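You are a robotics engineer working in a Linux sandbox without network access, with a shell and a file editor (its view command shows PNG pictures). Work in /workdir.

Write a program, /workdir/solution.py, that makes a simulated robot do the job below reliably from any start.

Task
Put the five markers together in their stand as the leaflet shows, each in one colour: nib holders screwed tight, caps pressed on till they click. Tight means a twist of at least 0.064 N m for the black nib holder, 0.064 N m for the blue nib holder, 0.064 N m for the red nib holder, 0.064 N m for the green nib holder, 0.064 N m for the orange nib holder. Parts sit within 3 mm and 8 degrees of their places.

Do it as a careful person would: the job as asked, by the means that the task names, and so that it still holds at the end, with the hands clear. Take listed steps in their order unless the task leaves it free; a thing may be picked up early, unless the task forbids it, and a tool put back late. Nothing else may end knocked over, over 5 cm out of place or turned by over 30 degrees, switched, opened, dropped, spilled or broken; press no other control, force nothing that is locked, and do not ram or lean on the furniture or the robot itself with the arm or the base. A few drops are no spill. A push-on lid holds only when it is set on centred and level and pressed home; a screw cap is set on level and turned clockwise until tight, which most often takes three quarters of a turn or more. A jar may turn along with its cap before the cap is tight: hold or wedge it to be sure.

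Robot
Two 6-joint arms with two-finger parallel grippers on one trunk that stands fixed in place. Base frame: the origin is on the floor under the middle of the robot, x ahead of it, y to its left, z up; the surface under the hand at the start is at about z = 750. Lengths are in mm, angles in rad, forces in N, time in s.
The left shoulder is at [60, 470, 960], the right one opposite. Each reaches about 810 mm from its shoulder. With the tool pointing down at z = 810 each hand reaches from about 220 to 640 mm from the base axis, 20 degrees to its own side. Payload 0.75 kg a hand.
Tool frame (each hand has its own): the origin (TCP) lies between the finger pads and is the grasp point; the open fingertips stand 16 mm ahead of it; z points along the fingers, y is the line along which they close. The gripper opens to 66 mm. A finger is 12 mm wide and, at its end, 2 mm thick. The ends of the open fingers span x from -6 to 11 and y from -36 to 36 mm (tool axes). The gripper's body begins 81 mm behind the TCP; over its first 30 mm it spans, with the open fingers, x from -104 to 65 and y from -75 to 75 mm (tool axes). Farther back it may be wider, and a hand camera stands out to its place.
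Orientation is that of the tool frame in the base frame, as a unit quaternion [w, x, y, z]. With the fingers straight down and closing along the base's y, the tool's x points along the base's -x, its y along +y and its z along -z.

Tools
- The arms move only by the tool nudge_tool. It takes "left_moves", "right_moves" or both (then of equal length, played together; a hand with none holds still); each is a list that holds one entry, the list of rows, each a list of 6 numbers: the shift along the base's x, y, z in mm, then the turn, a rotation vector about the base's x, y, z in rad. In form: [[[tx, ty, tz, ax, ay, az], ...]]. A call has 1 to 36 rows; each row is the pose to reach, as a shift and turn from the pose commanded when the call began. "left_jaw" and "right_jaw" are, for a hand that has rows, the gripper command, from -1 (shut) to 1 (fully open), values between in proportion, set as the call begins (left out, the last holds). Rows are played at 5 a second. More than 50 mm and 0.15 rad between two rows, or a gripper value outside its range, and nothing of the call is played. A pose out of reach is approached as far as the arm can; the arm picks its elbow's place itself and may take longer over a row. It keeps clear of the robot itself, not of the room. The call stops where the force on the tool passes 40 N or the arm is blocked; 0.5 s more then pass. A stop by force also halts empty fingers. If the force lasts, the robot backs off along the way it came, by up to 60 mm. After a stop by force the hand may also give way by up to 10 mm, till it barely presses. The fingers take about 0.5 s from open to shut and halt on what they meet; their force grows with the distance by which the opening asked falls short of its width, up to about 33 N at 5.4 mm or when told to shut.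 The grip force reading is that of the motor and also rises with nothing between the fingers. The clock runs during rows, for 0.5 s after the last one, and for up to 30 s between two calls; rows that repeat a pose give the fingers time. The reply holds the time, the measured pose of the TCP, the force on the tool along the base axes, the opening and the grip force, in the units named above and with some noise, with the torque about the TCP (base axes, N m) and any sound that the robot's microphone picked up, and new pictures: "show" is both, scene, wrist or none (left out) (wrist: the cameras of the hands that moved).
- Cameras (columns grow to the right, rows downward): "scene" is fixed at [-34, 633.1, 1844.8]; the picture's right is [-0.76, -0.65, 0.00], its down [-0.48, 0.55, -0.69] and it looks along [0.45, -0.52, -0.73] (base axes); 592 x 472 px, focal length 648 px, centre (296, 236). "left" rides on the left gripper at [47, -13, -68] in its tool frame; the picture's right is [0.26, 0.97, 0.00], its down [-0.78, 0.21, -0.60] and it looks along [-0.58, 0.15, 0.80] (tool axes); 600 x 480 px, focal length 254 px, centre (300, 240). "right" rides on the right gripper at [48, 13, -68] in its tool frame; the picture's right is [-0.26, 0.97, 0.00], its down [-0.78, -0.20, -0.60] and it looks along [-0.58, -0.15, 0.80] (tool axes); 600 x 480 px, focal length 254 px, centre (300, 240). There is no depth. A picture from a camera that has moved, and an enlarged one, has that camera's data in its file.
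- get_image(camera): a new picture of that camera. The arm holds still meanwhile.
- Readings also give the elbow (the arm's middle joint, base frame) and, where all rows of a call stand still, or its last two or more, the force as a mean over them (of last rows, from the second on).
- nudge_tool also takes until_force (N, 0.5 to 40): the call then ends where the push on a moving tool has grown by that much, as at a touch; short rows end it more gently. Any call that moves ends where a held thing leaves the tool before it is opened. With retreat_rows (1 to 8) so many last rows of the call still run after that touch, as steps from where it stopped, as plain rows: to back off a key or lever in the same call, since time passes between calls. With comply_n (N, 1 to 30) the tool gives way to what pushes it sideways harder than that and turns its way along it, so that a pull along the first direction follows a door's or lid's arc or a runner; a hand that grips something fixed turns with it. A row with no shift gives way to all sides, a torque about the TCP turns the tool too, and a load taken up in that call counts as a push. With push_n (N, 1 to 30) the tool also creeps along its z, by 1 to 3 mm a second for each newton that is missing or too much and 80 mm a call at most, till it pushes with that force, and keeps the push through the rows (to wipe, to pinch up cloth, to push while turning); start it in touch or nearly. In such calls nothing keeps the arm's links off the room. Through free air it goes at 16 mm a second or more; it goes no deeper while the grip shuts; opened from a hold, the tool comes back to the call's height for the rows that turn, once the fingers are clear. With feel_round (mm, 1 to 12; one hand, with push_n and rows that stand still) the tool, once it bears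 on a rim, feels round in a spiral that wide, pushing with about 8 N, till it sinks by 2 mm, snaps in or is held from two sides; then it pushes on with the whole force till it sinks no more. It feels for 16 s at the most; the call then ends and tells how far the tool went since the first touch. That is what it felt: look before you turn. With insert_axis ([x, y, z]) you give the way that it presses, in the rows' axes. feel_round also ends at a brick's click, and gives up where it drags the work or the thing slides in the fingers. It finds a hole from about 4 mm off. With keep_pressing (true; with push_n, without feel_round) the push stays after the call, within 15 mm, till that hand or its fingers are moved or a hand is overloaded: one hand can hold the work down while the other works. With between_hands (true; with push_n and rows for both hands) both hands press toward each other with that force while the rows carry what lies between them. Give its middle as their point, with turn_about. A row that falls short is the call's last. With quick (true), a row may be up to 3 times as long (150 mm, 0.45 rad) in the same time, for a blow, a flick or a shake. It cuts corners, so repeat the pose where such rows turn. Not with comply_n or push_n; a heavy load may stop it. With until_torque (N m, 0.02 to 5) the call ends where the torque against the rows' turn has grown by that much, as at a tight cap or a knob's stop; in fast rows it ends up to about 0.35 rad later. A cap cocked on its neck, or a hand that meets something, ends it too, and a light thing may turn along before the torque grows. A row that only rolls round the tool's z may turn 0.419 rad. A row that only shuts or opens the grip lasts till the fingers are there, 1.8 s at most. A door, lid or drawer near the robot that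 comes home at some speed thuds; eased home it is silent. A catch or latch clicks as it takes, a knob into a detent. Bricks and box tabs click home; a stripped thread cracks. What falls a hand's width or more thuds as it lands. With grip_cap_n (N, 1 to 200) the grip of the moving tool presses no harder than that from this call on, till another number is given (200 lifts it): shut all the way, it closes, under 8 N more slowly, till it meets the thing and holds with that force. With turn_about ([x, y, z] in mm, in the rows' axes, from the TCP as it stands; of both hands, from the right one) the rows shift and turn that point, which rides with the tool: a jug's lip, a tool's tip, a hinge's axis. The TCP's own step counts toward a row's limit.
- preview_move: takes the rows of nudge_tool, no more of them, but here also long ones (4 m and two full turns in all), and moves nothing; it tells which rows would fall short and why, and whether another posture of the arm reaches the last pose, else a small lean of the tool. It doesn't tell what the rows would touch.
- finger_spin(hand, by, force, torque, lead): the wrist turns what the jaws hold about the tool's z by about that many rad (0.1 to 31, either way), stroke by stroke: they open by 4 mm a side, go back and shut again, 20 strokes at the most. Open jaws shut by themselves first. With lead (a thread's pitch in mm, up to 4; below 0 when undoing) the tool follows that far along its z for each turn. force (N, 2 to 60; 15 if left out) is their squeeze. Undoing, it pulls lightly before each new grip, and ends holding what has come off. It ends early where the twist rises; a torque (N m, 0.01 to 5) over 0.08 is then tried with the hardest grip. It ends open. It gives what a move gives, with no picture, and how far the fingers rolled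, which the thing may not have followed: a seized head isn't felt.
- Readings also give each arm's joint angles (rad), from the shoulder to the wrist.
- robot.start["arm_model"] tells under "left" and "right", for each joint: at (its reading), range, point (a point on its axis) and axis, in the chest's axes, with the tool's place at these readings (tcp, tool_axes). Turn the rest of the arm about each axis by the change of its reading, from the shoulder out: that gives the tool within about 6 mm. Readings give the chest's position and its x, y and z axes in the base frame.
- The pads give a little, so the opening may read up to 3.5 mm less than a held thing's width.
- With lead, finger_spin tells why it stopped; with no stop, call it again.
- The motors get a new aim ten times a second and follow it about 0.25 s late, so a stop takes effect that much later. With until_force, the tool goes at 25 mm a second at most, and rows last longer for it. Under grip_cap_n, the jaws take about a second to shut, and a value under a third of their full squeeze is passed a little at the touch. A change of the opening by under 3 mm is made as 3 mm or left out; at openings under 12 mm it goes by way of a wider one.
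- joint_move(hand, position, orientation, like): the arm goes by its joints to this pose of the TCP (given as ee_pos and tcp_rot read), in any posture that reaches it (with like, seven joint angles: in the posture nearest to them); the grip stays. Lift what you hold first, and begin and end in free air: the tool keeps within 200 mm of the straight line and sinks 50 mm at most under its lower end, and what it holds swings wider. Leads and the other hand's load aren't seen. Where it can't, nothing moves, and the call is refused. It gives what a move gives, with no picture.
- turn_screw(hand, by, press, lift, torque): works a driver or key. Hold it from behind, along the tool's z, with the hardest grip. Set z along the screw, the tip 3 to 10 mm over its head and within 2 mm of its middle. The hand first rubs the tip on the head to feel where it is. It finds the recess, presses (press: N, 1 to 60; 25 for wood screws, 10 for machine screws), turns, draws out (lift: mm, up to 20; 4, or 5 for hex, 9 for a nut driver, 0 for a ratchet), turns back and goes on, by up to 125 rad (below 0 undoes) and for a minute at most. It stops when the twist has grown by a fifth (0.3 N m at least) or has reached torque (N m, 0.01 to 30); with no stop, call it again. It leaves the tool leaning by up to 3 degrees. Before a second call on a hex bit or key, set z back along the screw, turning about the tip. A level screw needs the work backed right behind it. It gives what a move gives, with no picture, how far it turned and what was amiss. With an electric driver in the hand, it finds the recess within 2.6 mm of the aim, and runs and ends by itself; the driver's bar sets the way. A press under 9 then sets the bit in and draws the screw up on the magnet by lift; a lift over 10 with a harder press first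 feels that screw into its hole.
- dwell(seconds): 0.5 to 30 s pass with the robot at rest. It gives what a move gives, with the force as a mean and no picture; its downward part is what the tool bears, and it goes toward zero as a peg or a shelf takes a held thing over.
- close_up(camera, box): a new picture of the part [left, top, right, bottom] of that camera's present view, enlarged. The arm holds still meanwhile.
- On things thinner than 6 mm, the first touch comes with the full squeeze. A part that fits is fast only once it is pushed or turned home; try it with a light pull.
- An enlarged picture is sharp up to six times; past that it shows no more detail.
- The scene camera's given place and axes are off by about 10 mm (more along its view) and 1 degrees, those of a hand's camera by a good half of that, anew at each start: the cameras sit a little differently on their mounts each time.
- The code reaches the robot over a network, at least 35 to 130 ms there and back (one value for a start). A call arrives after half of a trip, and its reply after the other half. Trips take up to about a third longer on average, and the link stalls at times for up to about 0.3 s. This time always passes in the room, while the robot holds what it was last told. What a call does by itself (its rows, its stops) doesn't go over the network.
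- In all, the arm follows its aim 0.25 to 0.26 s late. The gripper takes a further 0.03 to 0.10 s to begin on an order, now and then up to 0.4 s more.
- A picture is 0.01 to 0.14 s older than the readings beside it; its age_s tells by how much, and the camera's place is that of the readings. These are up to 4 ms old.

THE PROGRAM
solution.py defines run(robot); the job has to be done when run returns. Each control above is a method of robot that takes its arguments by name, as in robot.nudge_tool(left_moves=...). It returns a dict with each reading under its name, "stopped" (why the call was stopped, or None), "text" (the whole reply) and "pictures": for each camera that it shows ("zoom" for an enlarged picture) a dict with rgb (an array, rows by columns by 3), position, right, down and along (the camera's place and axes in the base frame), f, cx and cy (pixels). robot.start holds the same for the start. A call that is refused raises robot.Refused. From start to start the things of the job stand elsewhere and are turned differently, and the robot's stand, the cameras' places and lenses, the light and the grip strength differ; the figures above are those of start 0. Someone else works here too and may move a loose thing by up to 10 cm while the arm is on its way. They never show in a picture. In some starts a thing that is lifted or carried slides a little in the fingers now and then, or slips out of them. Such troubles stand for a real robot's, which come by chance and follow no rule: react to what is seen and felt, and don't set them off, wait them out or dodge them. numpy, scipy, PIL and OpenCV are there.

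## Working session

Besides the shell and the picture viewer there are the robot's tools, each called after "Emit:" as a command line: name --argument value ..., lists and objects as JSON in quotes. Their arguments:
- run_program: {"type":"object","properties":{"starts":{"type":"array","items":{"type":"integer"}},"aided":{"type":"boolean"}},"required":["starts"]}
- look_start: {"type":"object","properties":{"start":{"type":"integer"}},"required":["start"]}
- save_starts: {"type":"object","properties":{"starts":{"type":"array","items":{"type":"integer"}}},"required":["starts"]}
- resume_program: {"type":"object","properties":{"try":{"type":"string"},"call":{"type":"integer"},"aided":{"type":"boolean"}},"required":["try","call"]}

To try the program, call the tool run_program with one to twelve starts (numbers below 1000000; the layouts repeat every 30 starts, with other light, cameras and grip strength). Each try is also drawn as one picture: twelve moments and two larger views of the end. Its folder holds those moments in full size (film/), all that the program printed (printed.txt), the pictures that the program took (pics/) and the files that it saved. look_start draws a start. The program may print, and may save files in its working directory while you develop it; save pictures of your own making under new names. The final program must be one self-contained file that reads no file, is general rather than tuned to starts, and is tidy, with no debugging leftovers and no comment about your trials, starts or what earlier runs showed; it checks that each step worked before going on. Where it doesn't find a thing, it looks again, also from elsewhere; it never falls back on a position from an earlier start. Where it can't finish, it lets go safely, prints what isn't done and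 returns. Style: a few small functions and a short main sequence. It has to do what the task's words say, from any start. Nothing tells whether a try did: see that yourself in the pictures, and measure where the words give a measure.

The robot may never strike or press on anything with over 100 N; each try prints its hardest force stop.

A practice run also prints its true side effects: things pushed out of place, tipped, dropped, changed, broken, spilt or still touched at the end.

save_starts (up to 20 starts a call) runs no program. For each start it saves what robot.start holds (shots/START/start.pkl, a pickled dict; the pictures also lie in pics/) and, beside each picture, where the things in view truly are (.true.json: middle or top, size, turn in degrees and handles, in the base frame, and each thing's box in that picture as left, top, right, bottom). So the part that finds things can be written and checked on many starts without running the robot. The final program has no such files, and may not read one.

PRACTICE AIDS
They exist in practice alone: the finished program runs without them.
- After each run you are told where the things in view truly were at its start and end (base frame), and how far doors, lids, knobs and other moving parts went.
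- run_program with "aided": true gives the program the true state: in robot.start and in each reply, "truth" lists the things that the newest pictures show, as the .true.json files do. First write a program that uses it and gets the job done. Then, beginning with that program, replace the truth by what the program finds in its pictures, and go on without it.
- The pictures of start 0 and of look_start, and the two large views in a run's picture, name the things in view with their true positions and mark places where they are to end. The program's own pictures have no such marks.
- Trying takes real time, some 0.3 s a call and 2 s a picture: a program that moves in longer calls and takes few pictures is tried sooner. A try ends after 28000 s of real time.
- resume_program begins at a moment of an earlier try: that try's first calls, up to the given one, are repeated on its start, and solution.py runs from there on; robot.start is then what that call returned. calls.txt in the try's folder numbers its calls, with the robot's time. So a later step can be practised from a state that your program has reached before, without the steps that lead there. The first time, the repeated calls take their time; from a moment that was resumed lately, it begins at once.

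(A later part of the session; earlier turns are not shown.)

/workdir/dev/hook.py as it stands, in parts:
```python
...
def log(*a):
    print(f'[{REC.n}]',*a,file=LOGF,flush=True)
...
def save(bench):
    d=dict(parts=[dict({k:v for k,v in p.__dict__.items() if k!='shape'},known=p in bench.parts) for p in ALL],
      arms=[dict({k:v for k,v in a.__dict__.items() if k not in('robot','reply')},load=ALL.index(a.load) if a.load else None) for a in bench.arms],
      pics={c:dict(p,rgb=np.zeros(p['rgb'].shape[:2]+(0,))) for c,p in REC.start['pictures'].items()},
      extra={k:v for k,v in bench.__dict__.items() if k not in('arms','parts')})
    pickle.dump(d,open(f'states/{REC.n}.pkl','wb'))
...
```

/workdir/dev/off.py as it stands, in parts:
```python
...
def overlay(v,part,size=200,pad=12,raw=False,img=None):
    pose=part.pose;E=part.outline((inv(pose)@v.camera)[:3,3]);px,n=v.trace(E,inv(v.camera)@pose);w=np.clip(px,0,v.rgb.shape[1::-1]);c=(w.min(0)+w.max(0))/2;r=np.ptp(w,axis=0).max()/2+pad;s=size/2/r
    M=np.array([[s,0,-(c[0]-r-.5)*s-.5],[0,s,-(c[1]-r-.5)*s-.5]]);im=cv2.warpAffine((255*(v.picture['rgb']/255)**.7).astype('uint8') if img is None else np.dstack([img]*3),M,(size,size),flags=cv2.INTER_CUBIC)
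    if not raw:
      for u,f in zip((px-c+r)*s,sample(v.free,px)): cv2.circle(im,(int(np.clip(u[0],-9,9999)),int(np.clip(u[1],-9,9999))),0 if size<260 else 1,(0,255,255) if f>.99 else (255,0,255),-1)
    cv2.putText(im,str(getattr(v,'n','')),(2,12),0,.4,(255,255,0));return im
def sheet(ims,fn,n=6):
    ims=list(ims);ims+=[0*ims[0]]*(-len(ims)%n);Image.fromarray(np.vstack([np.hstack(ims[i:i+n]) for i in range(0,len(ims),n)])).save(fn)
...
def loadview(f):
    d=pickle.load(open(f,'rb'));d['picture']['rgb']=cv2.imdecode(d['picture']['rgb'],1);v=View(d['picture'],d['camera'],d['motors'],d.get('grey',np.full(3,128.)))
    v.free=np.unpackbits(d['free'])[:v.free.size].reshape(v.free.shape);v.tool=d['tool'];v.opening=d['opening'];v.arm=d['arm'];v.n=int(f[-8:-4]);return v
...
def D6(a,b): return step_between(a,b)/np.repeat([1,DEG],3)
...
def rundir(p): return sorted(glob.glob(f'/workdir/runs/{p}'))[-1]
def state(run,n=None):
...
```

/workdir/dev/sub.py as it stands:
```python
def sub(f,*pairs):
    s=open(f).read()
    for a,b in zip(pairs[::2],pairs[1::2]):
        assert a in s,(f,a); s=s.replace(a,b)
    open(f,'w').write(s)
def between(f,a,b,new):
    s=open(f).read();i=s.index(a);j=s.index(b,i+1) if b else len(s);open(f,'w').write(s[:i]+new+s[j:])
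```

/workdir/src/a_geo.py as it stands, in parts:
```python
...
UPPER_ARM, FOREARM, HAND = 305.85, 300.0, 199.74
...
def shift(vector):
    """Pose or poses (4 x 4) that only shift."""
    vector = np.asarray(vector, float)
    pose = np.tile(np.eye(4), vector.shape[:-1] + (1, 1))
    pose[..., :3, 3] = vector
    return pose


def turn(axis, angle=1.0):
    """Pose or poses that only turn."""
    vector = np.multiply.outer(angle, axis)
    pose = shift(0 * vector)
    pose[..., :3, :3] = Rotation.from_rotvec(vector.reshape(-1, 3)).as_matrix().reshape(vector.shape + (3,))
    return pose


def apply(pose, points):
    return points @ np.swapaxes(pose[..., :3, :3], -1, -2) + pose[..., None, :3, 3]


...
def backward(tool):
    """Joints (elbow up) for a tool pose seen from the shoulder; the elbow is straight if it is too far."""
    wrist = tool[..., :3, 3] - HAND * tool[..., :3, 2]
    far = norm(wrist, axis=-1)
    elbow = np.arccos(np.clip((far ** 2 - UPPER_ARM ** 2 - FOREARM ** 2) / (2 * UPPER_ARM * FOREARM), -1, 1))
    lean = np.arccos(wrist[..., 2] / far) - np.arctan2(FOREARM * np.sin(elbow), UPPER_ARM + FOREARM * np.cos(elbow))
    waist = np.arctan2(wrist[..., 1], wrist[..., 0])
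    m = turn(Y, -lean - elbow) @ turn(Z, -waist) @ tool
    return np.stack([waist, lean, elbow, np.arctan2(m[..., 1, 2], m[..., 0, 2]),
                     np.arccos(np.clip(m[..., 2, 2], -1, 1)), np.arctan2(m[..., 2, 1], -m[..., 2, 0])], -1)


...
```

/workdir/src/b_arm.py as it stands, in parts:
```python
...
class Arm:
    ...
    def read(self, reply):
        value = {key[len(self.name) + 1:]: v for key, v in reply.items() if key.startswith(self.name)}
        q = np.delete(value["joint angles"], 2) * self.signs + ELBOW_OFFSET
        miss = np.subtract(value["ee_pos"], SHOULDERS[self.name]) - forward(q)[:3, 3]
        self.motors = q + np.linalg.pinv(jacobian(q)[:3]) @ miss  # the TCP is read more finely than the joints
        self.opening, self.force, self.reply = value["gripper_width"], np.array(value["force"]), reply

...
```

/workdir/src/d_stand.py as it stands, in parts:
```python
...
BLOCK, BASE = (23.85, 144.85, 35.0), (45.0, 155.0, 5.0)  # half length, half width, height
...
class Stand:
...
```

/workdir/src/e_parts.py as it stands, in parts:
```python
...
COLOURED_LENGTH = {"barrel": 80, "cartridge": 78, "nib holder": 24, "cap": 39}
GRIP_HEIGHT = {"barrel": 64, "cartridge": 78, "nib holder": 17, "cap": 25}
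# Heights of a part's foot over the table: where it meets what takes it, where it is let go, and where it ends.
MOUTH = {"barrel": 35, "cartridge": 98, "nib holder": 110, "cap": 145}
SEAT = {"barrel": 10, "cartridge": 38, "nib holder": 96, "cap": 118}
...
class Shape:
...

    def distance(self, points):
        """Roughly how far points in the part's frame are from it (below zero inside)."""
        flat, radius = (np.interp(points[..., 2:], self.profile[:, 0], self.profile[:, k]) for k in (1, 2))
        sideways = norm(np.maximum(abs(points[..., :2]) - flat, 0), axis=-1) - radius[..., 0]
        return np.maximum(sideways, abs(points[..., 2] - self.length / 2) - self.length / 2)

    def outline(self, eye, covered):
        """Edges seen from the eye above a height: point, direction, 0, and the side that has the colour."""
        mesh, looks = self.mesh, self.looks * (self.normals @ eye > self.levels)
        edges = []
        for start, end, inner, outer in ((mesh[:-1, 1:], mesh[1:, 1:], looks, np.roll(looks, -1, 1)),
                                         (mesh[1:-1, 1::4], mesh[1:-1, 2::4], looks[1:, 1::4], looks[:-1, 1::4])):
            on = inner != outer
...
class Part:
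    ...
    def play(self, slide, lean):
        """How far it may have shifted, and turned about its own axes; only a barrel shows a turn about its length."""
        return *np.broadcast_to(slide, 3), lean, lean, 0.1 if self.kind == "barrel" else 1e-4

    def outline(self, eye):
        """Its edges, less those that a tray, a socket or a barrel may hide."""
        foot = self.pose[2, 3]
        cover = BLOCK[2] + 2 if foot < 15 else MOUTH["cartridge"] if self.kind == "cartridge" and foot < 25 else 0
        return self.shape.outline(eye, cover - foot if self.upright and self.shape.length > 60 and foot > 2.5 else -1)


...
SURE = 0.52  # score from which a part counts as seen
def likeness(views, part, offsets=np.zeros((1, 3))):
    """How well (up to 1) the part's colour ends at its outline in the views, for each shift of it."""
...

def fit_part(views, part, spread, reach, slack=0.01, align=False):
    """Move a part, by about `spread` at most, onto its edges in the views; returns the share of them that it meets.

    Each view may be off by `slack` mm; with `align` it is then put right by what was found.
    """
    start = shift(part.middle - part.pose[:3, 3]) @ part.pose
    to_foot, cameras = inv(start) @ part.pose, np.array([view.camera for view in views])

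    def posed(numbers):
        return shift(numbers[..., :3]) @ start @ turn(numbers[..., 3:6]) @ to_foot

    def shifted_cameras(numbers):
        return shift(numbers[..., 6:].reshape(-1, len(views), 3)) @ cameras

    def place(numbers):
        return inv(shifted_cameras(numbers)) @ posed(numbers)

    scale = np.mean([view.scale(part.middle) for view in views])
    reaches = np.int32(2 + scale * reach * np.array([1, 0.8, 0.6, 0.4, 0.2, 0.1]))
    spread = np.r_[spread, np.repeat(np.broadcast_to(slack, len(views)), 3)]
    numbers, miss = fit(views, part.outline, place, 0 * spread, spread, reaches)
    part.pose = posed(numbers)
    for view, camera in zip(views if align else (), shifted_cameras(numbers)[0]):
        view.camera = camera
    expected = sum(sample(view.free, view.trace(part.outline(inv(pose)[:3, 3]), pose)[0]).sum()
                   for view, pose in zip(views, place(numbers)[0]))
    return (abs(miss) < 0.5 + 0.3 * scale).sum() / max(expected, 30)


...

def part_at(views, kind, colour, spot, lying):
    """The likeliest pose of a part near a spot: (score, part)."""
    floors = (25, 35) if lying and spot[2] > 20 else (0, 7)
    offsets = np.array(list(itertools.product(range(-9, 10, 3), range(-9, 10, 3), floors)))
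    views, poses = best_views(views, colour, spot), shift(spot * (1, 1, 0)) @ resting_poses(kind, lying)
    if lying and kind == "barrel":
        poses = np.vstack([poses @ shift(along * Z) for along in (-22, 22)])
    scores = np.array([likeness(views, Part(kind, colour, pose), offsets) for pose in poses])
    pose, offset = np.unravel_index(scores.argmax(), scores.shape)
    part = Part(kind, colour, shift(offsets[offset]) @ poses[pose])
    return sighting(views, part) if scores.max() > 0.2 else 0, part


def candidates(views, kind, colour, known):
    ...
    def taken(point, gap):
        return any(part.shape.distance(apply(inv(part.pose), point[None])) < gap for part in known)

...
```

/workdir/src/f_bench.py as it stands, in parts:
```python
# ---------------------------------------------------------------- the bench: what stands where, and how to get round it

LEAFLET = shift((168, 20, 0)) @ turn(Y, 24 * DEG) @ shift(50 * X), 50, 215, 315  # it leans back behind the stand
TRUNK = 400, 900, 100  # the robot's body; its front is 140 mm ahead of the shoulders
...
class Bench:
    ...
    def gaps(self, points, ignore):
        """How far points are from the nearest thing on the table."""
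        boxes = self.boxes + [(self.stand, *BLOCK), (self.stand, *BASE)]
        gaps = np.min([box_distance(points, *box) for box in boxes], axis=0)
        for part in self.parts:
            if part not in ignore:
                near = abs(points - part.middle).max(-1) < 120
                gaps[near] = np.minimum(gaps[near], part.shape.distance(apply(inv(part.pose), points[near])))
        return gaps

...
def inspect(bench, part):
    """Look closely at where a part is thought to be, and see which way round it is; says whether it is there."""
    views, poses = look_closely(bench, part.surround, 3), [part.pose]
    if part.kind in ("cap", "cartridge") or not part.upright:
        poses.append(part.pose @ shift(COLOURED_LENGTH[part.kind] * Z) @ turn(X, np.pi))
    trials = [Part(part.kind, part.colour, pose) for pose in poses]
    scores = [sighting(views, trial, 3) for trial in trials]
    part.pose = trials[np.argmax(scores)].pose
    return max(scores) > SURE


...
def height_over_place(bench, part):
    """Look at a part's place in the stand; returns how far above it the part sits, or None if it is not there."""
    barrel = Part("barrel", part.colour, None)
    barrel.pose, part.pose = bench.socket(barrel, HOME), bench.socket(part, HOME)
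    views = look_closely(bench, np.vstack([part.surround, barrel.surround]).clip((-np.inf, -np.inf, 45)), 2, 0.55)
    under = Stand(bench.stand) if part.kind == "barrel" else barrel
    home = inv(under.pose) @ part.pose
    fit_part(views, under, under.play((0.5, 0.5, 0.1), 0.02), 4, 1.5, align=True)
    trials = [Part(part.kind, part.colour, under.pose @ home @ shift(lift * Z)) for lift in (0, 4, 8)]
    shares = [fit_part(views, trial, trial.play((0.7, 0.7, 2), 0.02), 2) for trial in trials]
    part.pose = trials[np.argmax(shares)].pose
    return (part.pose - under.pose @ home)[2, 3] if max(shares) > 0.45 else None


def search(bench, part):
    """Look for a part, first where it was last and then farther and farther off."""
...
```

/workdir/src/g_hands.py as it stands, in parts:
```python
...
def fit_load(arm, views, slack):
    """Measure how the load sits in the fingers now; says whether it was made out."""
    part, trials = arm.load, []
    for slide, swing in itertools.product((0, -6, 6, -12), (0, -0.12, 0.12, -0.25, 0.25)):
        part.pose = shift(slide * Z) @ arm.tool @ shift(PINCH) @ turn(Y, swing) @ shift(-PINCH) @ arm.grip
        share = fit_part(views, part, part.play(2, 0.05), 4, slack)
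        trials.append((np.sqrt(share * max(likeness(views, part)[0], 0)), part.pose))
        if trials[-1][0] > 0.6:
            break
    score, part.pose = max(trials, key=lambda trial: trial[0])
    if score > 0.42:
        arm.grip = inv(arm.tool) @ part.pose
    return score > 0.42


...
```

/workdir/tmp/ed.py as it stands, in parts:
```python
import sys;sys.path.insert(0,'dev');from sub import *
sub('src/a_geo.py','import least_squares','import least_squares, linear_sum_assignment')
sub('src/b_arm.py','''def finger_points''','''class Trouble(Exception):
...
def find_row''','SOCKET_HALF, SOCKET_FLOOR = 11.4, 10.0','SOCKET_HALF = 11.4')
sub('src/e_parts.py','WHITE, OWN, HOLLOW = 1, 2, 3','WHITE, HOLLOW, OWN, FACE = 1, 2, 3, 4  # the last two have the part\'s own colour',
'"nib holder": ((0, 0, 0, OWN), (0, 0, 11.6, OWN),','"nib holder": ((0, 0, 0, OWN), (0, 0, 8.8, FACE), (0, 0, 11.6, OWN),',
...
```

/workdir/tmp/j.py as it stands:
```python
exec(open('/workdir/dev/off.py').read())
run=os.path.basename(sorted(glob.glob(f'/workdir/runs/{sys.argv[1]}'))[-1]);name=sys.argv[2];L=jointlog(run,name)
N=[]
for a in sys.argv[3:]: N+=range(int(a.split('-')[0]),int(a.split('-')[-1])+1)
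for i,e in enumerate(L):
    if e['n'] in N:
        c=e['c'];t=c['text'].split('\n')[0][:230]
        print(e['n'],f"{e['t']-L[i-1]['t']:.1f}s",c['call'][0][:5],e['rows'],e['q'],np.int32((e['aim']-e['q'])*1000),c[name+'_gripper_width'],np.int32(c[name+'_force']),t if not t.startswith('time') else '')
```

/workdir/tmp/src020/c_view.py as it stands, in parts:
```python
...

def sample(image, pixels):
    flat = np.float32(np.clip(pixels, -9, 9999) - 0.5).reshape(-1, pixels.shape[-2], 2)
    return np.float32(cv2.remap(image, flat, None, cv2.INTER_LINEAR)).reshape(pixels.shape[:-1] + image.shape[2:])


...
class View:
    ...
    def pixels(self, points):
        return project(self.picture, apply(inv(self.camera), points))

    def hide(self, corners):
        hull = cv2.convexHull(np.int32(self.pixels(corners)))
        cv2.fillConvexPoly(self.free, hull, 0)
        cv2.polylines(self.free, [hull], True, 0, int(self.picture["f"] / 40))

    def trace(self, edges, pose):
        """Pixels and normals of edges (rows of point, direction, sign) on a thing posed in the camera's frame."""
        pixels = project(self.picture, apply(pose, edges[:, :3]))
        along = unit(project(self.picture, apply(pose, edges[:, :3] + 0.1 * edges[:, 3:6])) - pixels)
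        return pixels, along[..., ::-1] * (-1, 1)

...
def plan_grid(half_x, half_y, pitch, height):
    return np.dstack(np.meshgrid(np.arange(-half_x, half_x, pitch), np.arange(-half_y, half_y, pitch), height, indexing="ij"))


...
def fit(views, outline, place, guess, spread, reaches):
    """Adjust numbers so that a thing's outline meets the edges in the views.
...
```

```bash
cd /workdir && ./lg 022_start11 | sed -n '/^\[667\]/,/^\[76/p' | cut -c1-150|head -24; python tmp/j.py 022_start11 left 689-701 | cut -c1-200; ./sf 022_start0 4 300 76 77; cp tmp/m.png tmp/a.png; ./sv 022_start11 4 300 670-690;  python - <<'E'
from PIL import Image
import numpy as np
Image.fromarray(np.vstack([np.array(Image.open(f'/workdir/tmp/{x}.png')) for x in 'am'])).save('/workdir/tmp/m.png')
E
```

```text
[667] stop RELAY [-188.9 -12.9 11.6] axis[0. 1. 0.] q [0.9 0.9 1.5 1.2 0.4 -1.7] cost [1.3] open 21.8
[673] #112 fit_load 0.67 like 0.62 [0.1 -0.3 -1.6 1.6 -0. -0.6]
[679] lower 5 [-0.8 0.8 0.4] [-0.1 0.2 0.3] 
[682] grasp left tilt 61 q [-0.9 0.9 1.5 -0.7 0.5 -1.9] cost [1.6] [-188.9 -12.9 11.6] axis[0. 1. 0.]
[686] #113 sighting 0.46 like 0.47 [-1.8 -0.3 -1.5 1.4 0. -1.9]
[689] #114 sighting 0.43 like 0.50 [-0.2 0.4 -2.6 0.4 -0. 0.2]
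[699] lower 9 [1.9 -1.5 2.7] [-0.8 0.1 -0.4] ! BLOCKED [-9.9 18.8 24.5]
[700] ! STOPPED stopped in row 2 (left hand): the force on the tool passed its limit at 40 N (the readings are from after the stop); the commanded pos
[700] ! TROUBLE stopped in row 2 (left hand): the force on the tool passed its limit at 40 N (the readings are from after the stop); the commanded pos
[703] grasp left tilt 54 q [-0.9 0.9 1.5 -1. 0.4 -1.6] cost [1.8] [-191. -8.9 7.4] axis[0. 1. 0.]
[706] #115 sighting 0.90 like 0.75 [1.6 -0.2 4.2 -2.1 0. 1. ]
[709] #116 sighting 0.92 like 0.85 [-0.1 -0. 0.1 -0.1 0. 0. ]
[716] lower 6 [0.4 -0.3 -1.2] [0.3 0.3 0.3] 
[718] stop final [0. 0. 96.] q [-1. 1.1 0.8 1.1 0.9 -1.6] cost [1.1] open 20.6
[724] #117 fit_mouth 0.57 like 0.73 [-0.1 0.3 -0. 0.3 0.2 1.1] [-0.5 -0.1 0.8] [0.3 -0.7 0.8]
[724] #118 fit_load 0.82 like 0.76 [-0.7 -0.6 1.4 -0.2 -0.9 -0. ]
[730] lower 5 [-0.1 0. 0.1] [0.3 0.4 -0.1] 
[731] lower 1 [-0.3 -0.1 1. ] [0.3 0.4 -0. ] 
[734] lower 3 [0.1 0.4 -0.4] [0.1 0.2 0.1] 
[737] stroke right tilt 40 deg 67.5 cost 1.4
[741] #119 sighting 0.88 like 0.74 [-0.4 -1.1 1.3 0. -0. -0. ]
[744] #120 sighting 0.84 like 0.81 [0. -0.3 0.3 0.1 -0. 0. ]
[750] lower 5 [-0.1 0.8 0.7] [0.1 -0.1 -0.1] 
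[752] turn [-1. 0.6 1.5] [-2.2 1.6 1.2] -68 22.0 21.8 
690 1.3s nudge 3 [-0.95  0.85  1.47 -0.61  0.52 -1.99] [  8   9 -11 -47 -16  49] 37.0 [-7  8  5] 
691 0.7s nudge 1 [-0.95  0.86  1.46 -0.61  0.52 -1.99] [  8   7  -9 -45 -16  51] 37.0 [-6  9  4] 
692 0.8s nudge 1 [-0.94  0.87  1.46 -0.61  0.52 -1.99] [  9   6  -7 -47 -16  53] 37.0 [-7  9  4] 
693 0.7s nudge 1 [-0.94  0.88  1.46 -0.62  0.51 -1.97] [  9   7 -10 -44 -12  49] 37.0 [-6  8  5] 
694 0.7s nudge 1 [-0.94  0.88  1.45 -0.63  0.51 -1.97] [  7   9 -12 -46 -13  50] 37.0 [-6  8  6] 
695 0.8s nudge 1 [-0.94  0.89  1.45 -0.63  0.5  -1.97] [  7  12 -12 -48 -14  55] 36.8 [-7 10  7] 
696 0.7s nudge 1 [-0.94  0.89  1.45 -0.64  0.5  -1.95] [  5  17 -11 -45 -19  48] 37.6 [-9 15 13] 
697 0.8s nudge 1 [-0.94  0.89  1.45 -0.64  0.5  -1.95] [  3  22 -11 -49 -23  50] 37.8 [-10  16  17] 
698 0.7s nudge 1 [-0.94  0.89  1.45 -0.65  0.5  -1.94] [  1  27  -9 -48 -28  49] 38.0 [-9 16 20] 
699 0.8s nudge 1 [-0.94  0.89  1.45 -0.66  0.5  -1.93] [  0  32 -10 -47 -29  48] 38.2 [-9 18 24] 
700 0.8s nudge 3 [-0.94  0.89  1.45 -0.66  0.5  -1.93] [0 0 0 0 0 0] 30.0 [0 0 0] 
701 1.0s dwell 0 [-0.94  0.89  1.45 -0.66  0.5  -1.93] [ 0  0  0  0 -2  0] 30.2 [ 0  0 -1] 
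```

View /workdir/tmp/m.png

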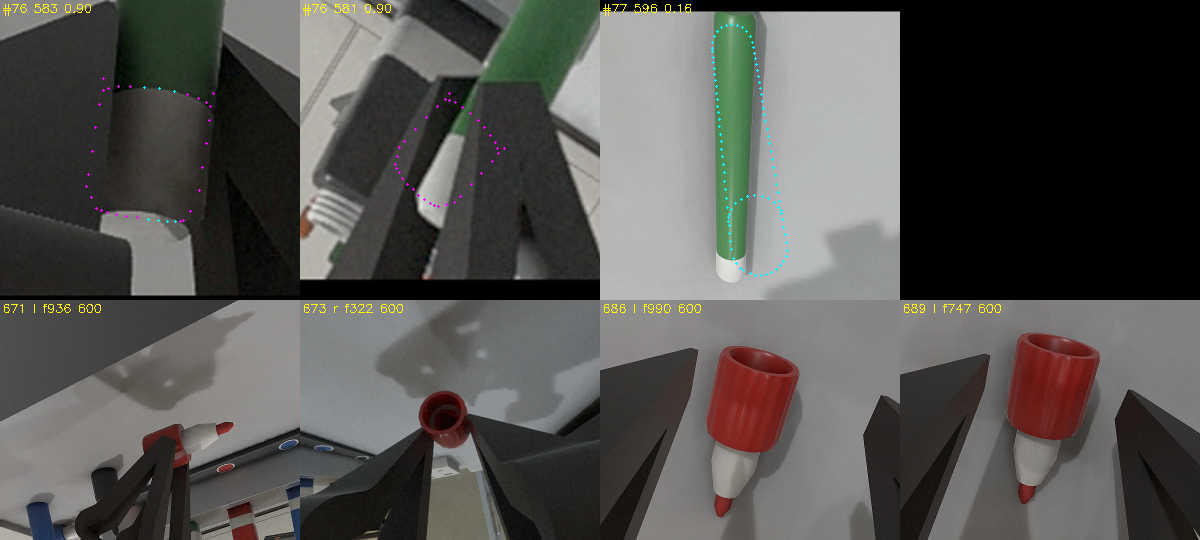

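```bash
cd /workdir && cat >> dev/off.py <<'E'
def loadfit(run,k):
    d=rundir(run);f=pickle.load(open(f'{d}/fits/{int(k):04d}.pkl','rb'));V=[]
    for n,c,fr in zip(f['n'],f['before'],f['free']):
        v=loadview(f'{d}/views/{n:04d}.pkl');v.camera=c;v.free=cv2.imdecode(fr,0);V.append(v)
    return f,V
E
cat > tmp/u7.py <<'E'
exec(open('/workdir/dev/off.py').read())
import re,collections
S=collections.defaultdict(list)
for d in sorted(glob.glob('runs/'+sys.argv[1]+'*')):
    for l in open(d+'/log.txt'):
        m=re.search(r'#(\d+) (\w+) ([\d.]+)(?: like (-?[\d.]+))?',l)
        if m:
            f=pickle.load(open(f'{d}/fits/{int(m[1]):04d}.pkl','rb'))
            sc=np.sqrt(float(m[3])*max(0,float(m[4]))) if m[2]in('sighting','fit_load') else float(m[3])
            S[m[2],len(f['n']),f['kind']].append((round(sc,2),d.split('start')[1]+'#'+m[1],(f['colour'] or '')[:3],tuple(f['n'])))
for k in sorted(S,key=str):
    B={}
    for e in S[k]: key=e[1].split('#')[0],e[3];B[key]=max(B.get(key,e),e)
    v=sorted(B.values());print(k,len(v),'med',v[len(v)//2][0],*[f'{a}:{b}:{c}' for a,b,c,_ in v[:5]])
E
python tmp/u7.py 022
```

```text
('fit_load', 2, 'barrel') 57 med 0.67 0.53:3#35:bla 0.58:11#45:bla 0.58:15#27:gre 0.59:13#32:bla 0.59:8#45:bla
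('fit_load', 2, 'cap') 41 med 0.85 0.63:0#191:bla 0.68:7#181:bla 0.73:11#168:red 0.74:3#164:bla 0.76:15#216:red
('fit_load', 2, 'cartridge') 44 med 0.82 0.59:15#142:ora 0.64:0#76:gre 0.7:3#81:blu 0.73:8#97:bla 0.75:15#102:blu
('fit_load', 2, 'nib holder') 39 med 0.72 0.5:2#180:bla 0.58:7#134:bla 0.61:0#147:bla 0.62:15#195:bla 0.63:0#143:bla
('fit_mouth', 2, 'barrel') 72 med 0.69 0.54:0#109:red 0.56:0#119:blu 0.57:11#117:red 0.57:11#127:blu 0.57:11#137:gre
('fit_mouth', 2, 'nib holder') 33 med 0.86 0.69:13#179:gre 0.7:2#238:gre 0.72:13#171:blu 0.75:11#183:gre 0.77:13#163:red
('fit_mouth', 2, None) 41 med 0.61 0.4:8#33: 0.46:7#191: 0.47:13#30: 0.47:15#55: 0.48:8#64:
('height_over_place', 2, 'barrel') 145 med 0.6 0.29:11#141:gre 0.32:0#133:gre 0.32:2#172:gre 0.33:15#181:gre 0.33:3#158:gre
('height_over_place', 2, 'cap') 33 med 0.73 0.57:0#201:ora 0.57:11#186:gre 0.57:2#225:red 0.64:13#182:gre 0.66:11#170:red
('height_over_place', 2, 'cartridge') 39 med 0.87 0.49:15#150:ora 0.53:3#110:ora 0.54:3#91:gre 0.54:7#75:gre 0.57:13#95:bla
('height_over_place', 2, 'nib holder') 33 med 0.8 0.55:13#116:red 0.61:2#217:ora 0.63:13#126:blu 0.64:0#124:blu 0.66:0#114:red
('height_over_place', 2, None) 40 med 0.47 0.25:8#54: 0.32:0#50: 0.34:15#49: 0.36:0#31: 0.37:13#24:
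('sighting', 1, 'barrel') 56 med 0.71 0.53:7#27:bla 0.54:8#19:gre 0.58:0#35:bla 0.58:13#17:gre 0.59:2#49:bla
('sighting', 1, 'cap') 42 med 0.85 0.0:13#196:ora 0.59:15#214:red 0.75:15#241:bla 0.77:2#244:bla 0.77:2#247:bla
('sighting', 1, 'cartridge') 57 med 0.68 0.0:13#98:ora 0.0:2#122:ora 0.0:8#102:ora 0.0:8#105:ora 0.0:8#108:ora
('sighting', 1, 'nib holder') 78 med 0.79 0.46:11#113:red 0.51:0#141:bla 0.51:15#187:bla 0.6:2#176:bla 0.61:11#145:bla
('sighting', 2, 'barrel') 56 med 0.72 0.56:2#50:bla 0.57:7#28:bla 0.58:0#36:bla 0.58:3#32:bla 0.61:11#33:bla
('sighting', 2, 'cap') 41 med 0.89 0.64:15#215:red 0.74:15#242:bla 0.79:2#248:bla 0.81:0#189:bla 0.82:2#245:bla
('sighting', 2, 'cartridge') 44 med 0.78 0.59:13#91:bla 0.65:2#115:bla 0.69:0#84:gre 0.69:13#67:red 0.69:3#95:bla
('sighting', 2, 'nib holder') 78 med 0.82 0.39:0#138:bla 0.41:0#142:bla 0.46:11#114:red 0.56:15#188:bla 0.64:15#193:bla
('sighting', 3, 'cap') 4 med 0.89 0.75:15#6:red 0.77:2#1:blu 0.89:7#1:red 0.95:13#197:ora
('sighting', 3, 'cartridge') 13 med 0.83 0.72:15#1:bla 0.78:2#104:gre 0.81:8#112:ora 0.81:8#121:ora 0.82:8#109:ora
('sighting', 3, 'nib holder') 9 med 0.72 0.51:15#3:bla 0.57:15#185:bla 0.64:0#1:bla 0.64:0#139:bla 0.72:3#1:bla
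```

```bash
cd /workdir && cat > sg <<'E'
#!/usr/bin/env python
exec(open('/workdir/dev/off.py').read())
ims=[]
for a in sys.argv[4:]:
    s,k=a.split(':');f,V=loadfit(f'{sys.argv[1]}_start{s}',k)
    for v,c in zip(V,f['after']):
        v.camera=c;v.n=f"{a} {v.n} {f['r']:.2f}"
        ims.append(overlay(v,Part(f['kind'],f['colour'],f['p1']) if f['kind'] else Stand(f['p1']),int(sys.argv[3]),40))
sheet(ims,'/workdir/tmp/m.png',int(sys.argv[2]))
E
chmod +x sg; ./sg 022 6 260 0:138 0:142 11:114 15:188 11:141 0:133 8:54 8:33 15:150
```

```text
(no output)
```

View /workdir/tmp/m.png

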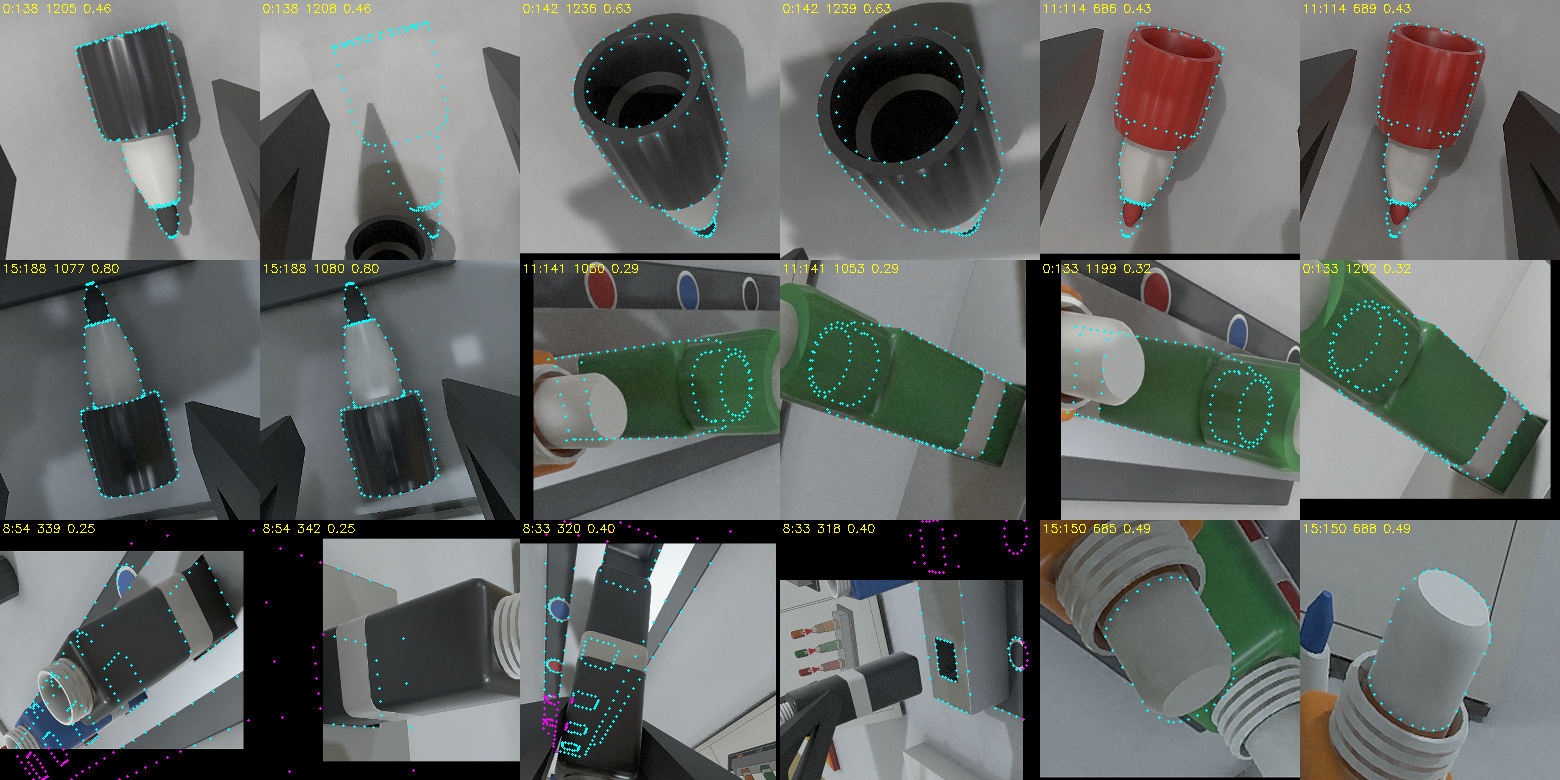

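```bash
cd /workdir && ./lg 022_start15 | grep -E '#([1-7]|18[4-8]) |cand black nib'; ./lg 022_start0 | grep -E '#(1|2|13[7-9]|14[0-3]) '; grep -h ' gap ' runs/022*/log.txt | awk '{k=$4; v=$NF; if(!(k in lo)||v<lo[k])lo[k]=v; if(!(k in hi)||v>hi[k])hi[k]=v} END{for(k in lo) print k,lo[k],hi[k]}'; ./sg 022 6 260 15:3 15:185 2:180 7:134 3:35
```

```text
[126] cand black nib holder 2s 0.62 [18.5 -209.9 10.2] axis[-0. 1. 0.]
[136] #1 sighting 0.89 like 0.59 [0.4 -0.5 0.2 -0.2 -0.4 0. ]
[136] #2 sighting 0.40 like 0.37 [-0.3 -0.1 2.1 -0.5 -0.4 0. ]
[136] cand black nib holder 1s 0.62 [18.5 -209.9 10.2] axis[-0. 1. 0.]
[146] #3 sighting 0.71 like 0.36 [-0.3 0.1 0.8 -0.9 -0. -0.6]
[146] #4 sighting 0.27 like 0.20 [0.4 -0.1 -0.4 -0.4 -0. -0.7]
[155] #5 sighting 0.53 like 0.77 [-0.5 -0.3 0.7 2. -0. -0.1]
[155] #6 sighting 0.69 like 0.82 [-0.5 0.3 -0.5 2.1 -0. 0.2]
[158] #7 sighting 0.79 like 0.69 [0.1 -0.8 -0.4 0.2 -0. -0.6]
[1039] #184 height_over_place 0.28 like 0.25 [0.2 0. -2.3 -0.5 -0.6 -0. ]
[1065] cand black nib holder 2s 0.48 [18.3 -209.3 10.1] axis[-0. 1. 0.]
[1074] #185 sighting 0.69 like 0.47 [0.1 -0.7 0.9 -1.6 -0.1 0. ]
[1074] #186 sighting 0.44 like 0.46 [0.2 -1.3 -0.9 -4.9 -0.2 -1. ]
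[1077] #187 sighting 0.78 like 0.34 [-0.1 0. -0.8 2.9 0.1 0.1]
[1080] #188 sighting 0.80 like 0.39 [-0.1 -0.2 0.6 -1.9 -0.1 0.1]
[136] #1 sighting 0.74 like 0.56 [-0.9 0.1 0.2 -0.3 -0. -0.1]
[136] #2 sighting 0.32 like 0.27 [-0.4 -0.7 -1.5 -6.8 -0.3 -1.7]
[1205] #137 sighting 0.82 like 0.52 [-0.2 -0.3 0.8 0.1 0. -0.2]
[1208] #138 sighting 0.46 like 0.33 [0.1 0. 0. -0. -0. -0. ]
[1232] #139 sighting 0.74 like 0.56 [-0.2 0.3 2.3 -2.3 0.4 -0.8]
[1232] #140 sighting 0.40 like 0.35 [-0.1 -0.9 1.4 -1.8 0.1 -1.1]
[1236] #141 sighting 0.68 like 0.38 [-0.4 0.2 0.6 -0.4 0. -0.3]
[1239] #142 sighting 0.63 like 0.27 [0.1 0.1 -0.4 0. -0. -0.1]
[1253] #143 fit_load 0.78 like 0.51 [0.2 0.4 0.6 -0.1 -0. -1.4]
barrel -1.0295229258804035 0.22860279334524414
cap -1.143919475665868 0.036763463739248436
cartridge -0.2788509295558157 0.10563989409815022
nib -0.9782418490710825 -0.09516313816179434
```

View /workdir/tmp/m.png

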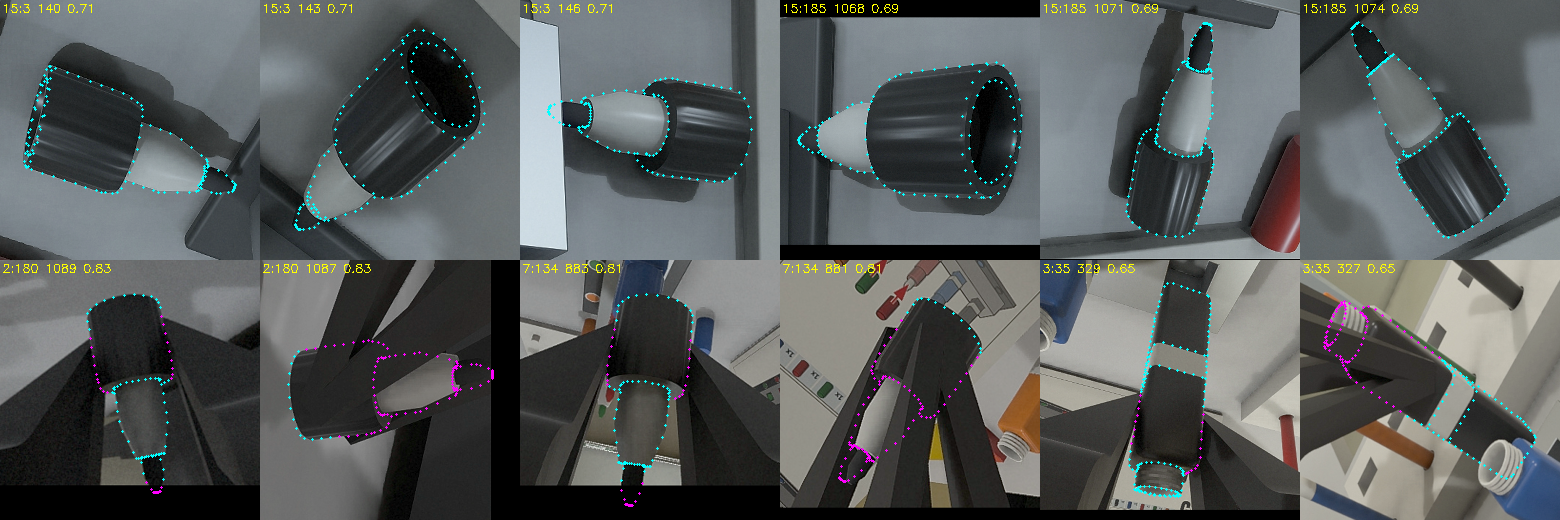

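```bash
cd /workdir && cp -r src tmp/src022 && cat > tmp/p1.py <<'E'
exec(open('/workdir/dev/sub.py').read())
sub('src/a_geo.py','the elbow is straight if it is too far','the elbow is nearly straight if it is too far','(2 * UPPER_ARM * FOREARM), -1, 1))','(2 * UPPER_ARM * FOREARM), -1, 0.98))')
f='src/e_parts.py'
sub(f,'''GRIP_HEIGHT = {"barrel": 64, "cartridge": 78, "nib holder": 17, "cap": 25}
''','''GRIP_HEIGHT = {"barrel": 64, "cartridge": 78, "nib holder": 17, "cap": 25}
TOP_HEIGHT = {"barrel": 79, "cartridge": 88, "nib holder": 36, "cap": 37}  # where fingertips can just take it
''')
between(f,'    def outline(self, eye):\n        """Its edges, less','\n\n# -------','''    def distance(self, points):
        return self.shape.distance(apply(inv(self.pose), points))

    def outline(self, eye):
        """Its edges, less those that a tray or a socket may hide."""
        foot = self.pose[2, 3]
        sunk = self.upright and self.shape.length > 60 and 2.5 < foot < 15
        return self.shape.outline(eye, BLOCK[2] + 2 - foot if sunk else -1)

    def at(self, pose):
        return Part(self.kind, self.colour, pose)
''')
between(f,'def fit_part(','def part_at','''def fit_part(views, part, spread, reach, slack=0.01, align=False, among=()):
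    """Move a part, by about `spread` at most, onto its edges in the views; returns the share of them that it meets.

    Each view may be off by `slack` mm; with `align` it is then put right by what was found.
    """
    start = shift(part.middle - part.pose[:3, 3]) @ part.pose
    to_foot, cameras = inv(start) @ part.pose, np.array([view.camera for view in views])

    def posed(numbers):
        return shift(numbers[..., :3]) @ start @ turn(numbers[..., 3:6]) @ to_foot

    def shifted_cameras(numbers):
        return shift(numbers[..., 6:].reshape(-1, len(views), 3)) @ cameras

    def place(numbers):
        return inv(shifted_cameras(numbers)) @ posed(numbers)

    def outline(eye):
        edges = part.outline(eye)
        for other in (other for other in among if str(other) != str(part)):
            passed = apply(part.pose, np.linspace(edges[:, :3], eye, 80))
            edges = edges[(other.distance(passed[1:]) > -0.4).all(0)]
        return edges

    scale = np.mean([view.scale(part.middle) for view in views])
    reaches = np.int32(2 + scale * reach * np.array([1, 0.8, 0.6, 0.4, 0.2, 0.1]))
    spread = np.r_[spread, np.repeat(np.broadcast_to(slack, len(views)), 3)]
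    numbers, miss = fit(views, outline, place, 0 * spread, spread, reaches)
    part.pose = posed(numbers)
    for view, camera in zip(views if align else (), shifted_cameras(numbers)[0]):
        view.camera = camera
    expected = sum(sample(view.free, view.trace(outline(inv(pose)[:3, 3]), pose)[0]).sum()
                   for view, pose in zip(views, place(numbers)[0]))
    return (abs(miss) < 0.5 + 0.3 * scale).sum() / max(expected, 30)


def sureness(views, part, share):
    """How surely (up to 1) the views show a fitted part. Edges that fit well make up for a faint colour."""
    colour = max(likeness(views, part)[0], 0)
    return np.sqrt(share * np.clip(0.7 * share, colour, 2 * colour))


def sighting(views, part, reach=2, slack=0.5):
    """Fit a resting part to the views; returns how surely they show it there."""
    spread = part.play((3, 3, 2), 0.01 if part.upright else 0.1)
    return sureness(views, part, fit_part(views, part, spread, reach, slack))


def best_sighting(views, part, poses, slack=0.5):
    """The same, begun from each of some poses."""
    trials = [part.at(pose) for pose in poses]
    scores = [sighting(views, trial, 3, slack) for trial in trials]
    part.pose = trials[np.argmax(scores)].pose
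    return max(scores)


def rocked(part):
    """Its pose and, if it lies, the poses that it takes when it rocks on the end of its coloured length."""
    if part.upright:
        return [part.pose]
    pivot = apply(part.pose, COLOURED_LENGTH[part.kind] * Z)[0] - part.shape.radius * Z
    return list(shift(pivot) @ turn(np.cross(Z, part.pose[:3, 2]), [0, 0.3, -0.3]) @ shift(-pivot) @ part.pose)


def follow(views, part):
    """Fit a part that may have shifted or rocked a little; says whether the latest view shows it."""
    offsets, poses = plan_grid(8, 8, 1, 0).reshape(-1, 3), rocked(part)
    for pose in rocked(part):
        poses.append(shift(offsets[np.argmax(likeness(views, part.at(pose), offsets))]) @ pose)
    return best_sighting(views, part, poses, 0.2) > 0.45 and sighting(views[-1:], part.at(part.pose)) > 0.4


''')
sub(f,'any(part.shape.distance(apply(inv(part.pose), point[None])) < gap for','any(part.distance(point[None]) < gap for')
sub('src/c_view.py','''def sample(image, pixels):
''','''def sample(image, pixels):
    if not pixels.size:
        return np.zeros(pixels.shape[:-1] + image.shape[2:])
''')
f='src/f_bench.py'
sub(f,'part.shape.distance(apply(inv(part.pose), points[near]))','part.distance(points[near])',
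'''3), [part.pose]''','3), rocked(part)','''    trials = [Part(part.kind, part.colour, pose) for pose in poses]
    scores = [sighting(views, trial, 3) for trial in trials]
    part.pose = trials[np.argmax(scores)].pose
    return max(scores) > SURE''','''    return best_sighting(views, part, poses) > SURE''',
'4, 1.5, align=True)','4, 1.5, align=True, among=[part, *bench.parts])',
'Part(part.kind, part.colour, under.pose @ home @ shift(lift * Z))','part.at(under.pose @ home @ shift(lift * Z))',
'0.02), 2) for trial','0.02), 2, among=bench.parts) for trial')
f='src/g_hands.py'
sub(f,'4, 1.5, align=True)','4, 1.5, align=True, among=bench.parts)','4, slack)\n        trials.append((np.sqrt(share * max(likeness(views, part)[0], 0)), part.pose))','4, slack)\n        trials.append((sureness(views, part, share), part.pose))')
E
python tmp/p1.py; cat > tmp/u8.py <<'E'
exec(open('/workdir/dev/off.py').read())
import re,collections
S=collections.defaultdict(list)
for d in sorted(glob.glob('runs/022*')):
    run=d[5:];last=None
    for l in open(d+'/log.txt'):
        m=re.search(r'== (\w+) (barrel|cartridge|nib holder|cap)',l)
        if m: cur=m[1]+' '+m[2]
        m=re.search(r'\[(\d+)\] +#(\d+) (\w+)',l)
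        if not m: continue
        f=pickle.load(open(f'{d}/fits/{int(m[2]):04d}.pkl','rb'));tag=run[9:]+':'+m[2]
        if m[3]=='sighting' and len(f['n'])<3:
            f,V=loadfit(run,m[2]);p=Part(f['kind'],f['colour'],f['p0']);ok=follow(V,p)
            S['follow',len(V),p.kind].append((round(sighting(V,p.at(p.pose),3,.2),2),tag,round(sighting(V[-1:],p.at(p.pose)),2)))
            dd=norm(p.middle-p.at(f['p1']).middle)
            if dd>1.2: print(tag,p,len(V),'differs',D6(f['p1'],p.pose),ok)
        if m[3]=='height_over_place' and f['k'].get('align'):
            f,V=loadfit(run,m[2]);b=state(run,int(m[1])-1);p=[p for p in b.all if str(p)==cur][0]
            look_closely=lambda *a:V;R=[];g=fit_part
            def fit_part(*a,**k): R.append(g(*a,**k));return R[-1]
            h=height_over_place(b,p);fit_part=g
            S['under',p.kind].append((round(R[0],2),tag));S['part',p.kind].append((round(max(R[1:]),2),tag));S['gap',p.kind].append((round(h,2),tag))
        if m[3]=='fit_mouth':
            f,V=loadfit(run,m[2]);b=state(run,int(m[1])-1);p=[p for p in b.all if str(p)==cur][0];p.pose=loadfit(run,int(m[2])+1)[0]['p0']
            u=Part(f['kind'],f['colour'],f['p0']) if f['kind'] else Stand(f['p0'])
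            S['mouth',p.kind].append((round(fit_part(V,u,*f['a'],among=b.parts),2),tag))
for k in sorted(S,key=str):
    v=sorted(S[k]);print(k,len(v),'med',v[len(v)//2][0],'max',v[-1][0],*[' '.join(map(str,e))+',' for e in v[:5]])
E
time python tmp/u8.py
```

```text
0:77 green cartridge 1 differs [-0.49 -2.51 -0.41  0.21  0.1  -0.  ] False
11:113 red nib holder 1 differs [  1.32   2.52   8.23 -19.64   0.42   2.69] True
11:114 red nib holder 2 differs [  1.37   1.96  11.11 -20.19   0.96   2.31] True
15:214 red cap 1 differs [-0.14  2.1  -9.68 16.98  0.04 -0.48] True
2:103 green cartridge 1 differs [-0.07  0.35 -1.41  0.05 -0.01  0.  ] True
('follow', 1, 'barrel') 56 med 0.71 max 0.79 0.57 7:27 0.52, 0.62 11:32 0.63, 0.62 13:17 0.61, 0.62 13:28 0.63, 0.63 2:49 0.62,
('follow', 1, 'cap') 42 med 0.84 max 0.9 0.0 13:196 0.0, 0.67 15:214 1.09, 0.77 15:233 0.77, 0.78 0:188 0.78, 0.78 11:173 0.78,
('follow', 1, 'cartridge') 57 med 0.78 max 0.85 0.0 13:98 0.0, 0.0 2:122 0.0, 0.0 8:102 0.0, 0.0 8:105 0.0, 0.0 8:108 0.0,
('follow', 1, 'nib holder') 78 med 0.79 max 0.92 0.58 0:141 0.57, 0.64 3:133 0.66, 0.67 0:137 0.65, 0.67 13:139 0.65, 0.69 15:187 0.69,
('follow', 2, 'barrel') 56 med 0.74 max 0.79 0.58 7:28 0.61, 0.59 2:50 0.6, 0.63 11:33 0.65, 0.63 13:29 0.57, 0.63 8:20 0.63,
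('follow', 2, 'cap') 41 med 0.89 max 0.94 0.66 15:215 0.57, 0.8 0:189 0.79, 0.8 15:242 0.8, 0.8 2:248 0.75, 0.82 7:179 0.79,
('follow', 2, 'cartridge') 44 med 0.8 max 0.88 0.72 0:84 0.6, 0.72 13:67 0.66, 0.73 7:71 0.72, 0.74 13:75 0.81, 0.74 13:91 0.49,
('follow', 2, 'nib holder') 78 med 0.83 max 0.9 0.39 0:138 0.09, 0.55 0:142 0.44, 0.66 15:188 0.71, 0.66 3:134 0.62, 0.68 11:111 0.57,
('gap', 'barrel') 40 med -0.27 max 0.23 -1.08 8:15, -0.88 13:5, -0.82 13:13, -0.75 0:31, -0.74 8:7,
('gap', 'cap') 33 med -0.56 max -0.03 -1.05 11:169, -1.03 7:219, -0.89 13:173, -0.88 0:200, -0.88 7:171,
('gap', 'cartridge') 39 med -0.07 max 0.02 -0.65 15:149, -0.45 11:98, -0.29 15:111, -0.27 11:82, -0.24 8:74,
('gap', 'nib holder') 33 med -0.51 max 0.18 -0.91 15:169, -0.81 13:125, -0.8 7:211, -0.77 13:115, -0.76 13:145,
('mouth', 'barrel') 41 med 0.85 max 0.98 0.75 0:48, 0.75 3:33, 0.77 13:11, 0.77 15:55, 0.77 2:81,
('mouth', 'cap') 33 med 0.88 max 0.93 0.79 13:163, 0.79 2:257, 0.82 0:166, 0.82 2:222, 0.83 13:171,
('mouth', 'cartridge') 39 med 0.75 max 0.83 0.62 8:96, 0.65 3:107, 0.67 3:96, 0.68 0:101, 0.69 13:92,
('mouth', 'nib holder') 33 med 0.75 max 0.83 0.65 3:125, 0.66 0:109, 0.66 11:127, 0.7 0:156, 0.7 2:148,
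('part', 'barrel') 40 med 0.63 max 0.75 0.53 15:11, 0.54 3:66, 0.55 13:51, 0.55 8:66, 0.56 0:20,
('part', 'cap') 33 med 0.73 max 0.94 0.53 2:224, 0.55 0:200, 0.62 11:169, 0.63 3:169, 0.65 13:181,
('part', 'cartridge') 39 med 0.85 max 0.96 0.68 15:149, 0.68 3:74, 0.69 3:90, 0.72 11:98, 0.74 11:106,
('part', 'nib holder') 33 med 0.8 max 0.87 0.61 13:115, 0.64 0:113, 0.64 2:162, 0.64 3:142, 0.66 0:150,
('under', 'barrel') 40 med 0.8 max 0.91 0.66 0:39, 0.71 11:55, 0.72 7:7, 0.73 11:28, 0.73 13:5,
('under', 'cap') 33 med 0.82 max 0.9 0.74 2:224, 0.75 0:200, 0.75 7:171, 0.76 11:204, 0.76 2:259,
('under', 'cartridge') 39 med 0.76 max 0.81 0.69 2:110, 0.71 15:111, 0.71 3:82, 0.72 0:95, 0.73 11:82,
('under', 'nib holder') 33 med 0.83 max 0.88 0.65 11:141, 0.75 2:172, 0.76 11:161, 0.78 15:198, 0.79 13:125,
real	2m23.343s
user	2m23.542s
sys	0m0.715s
```

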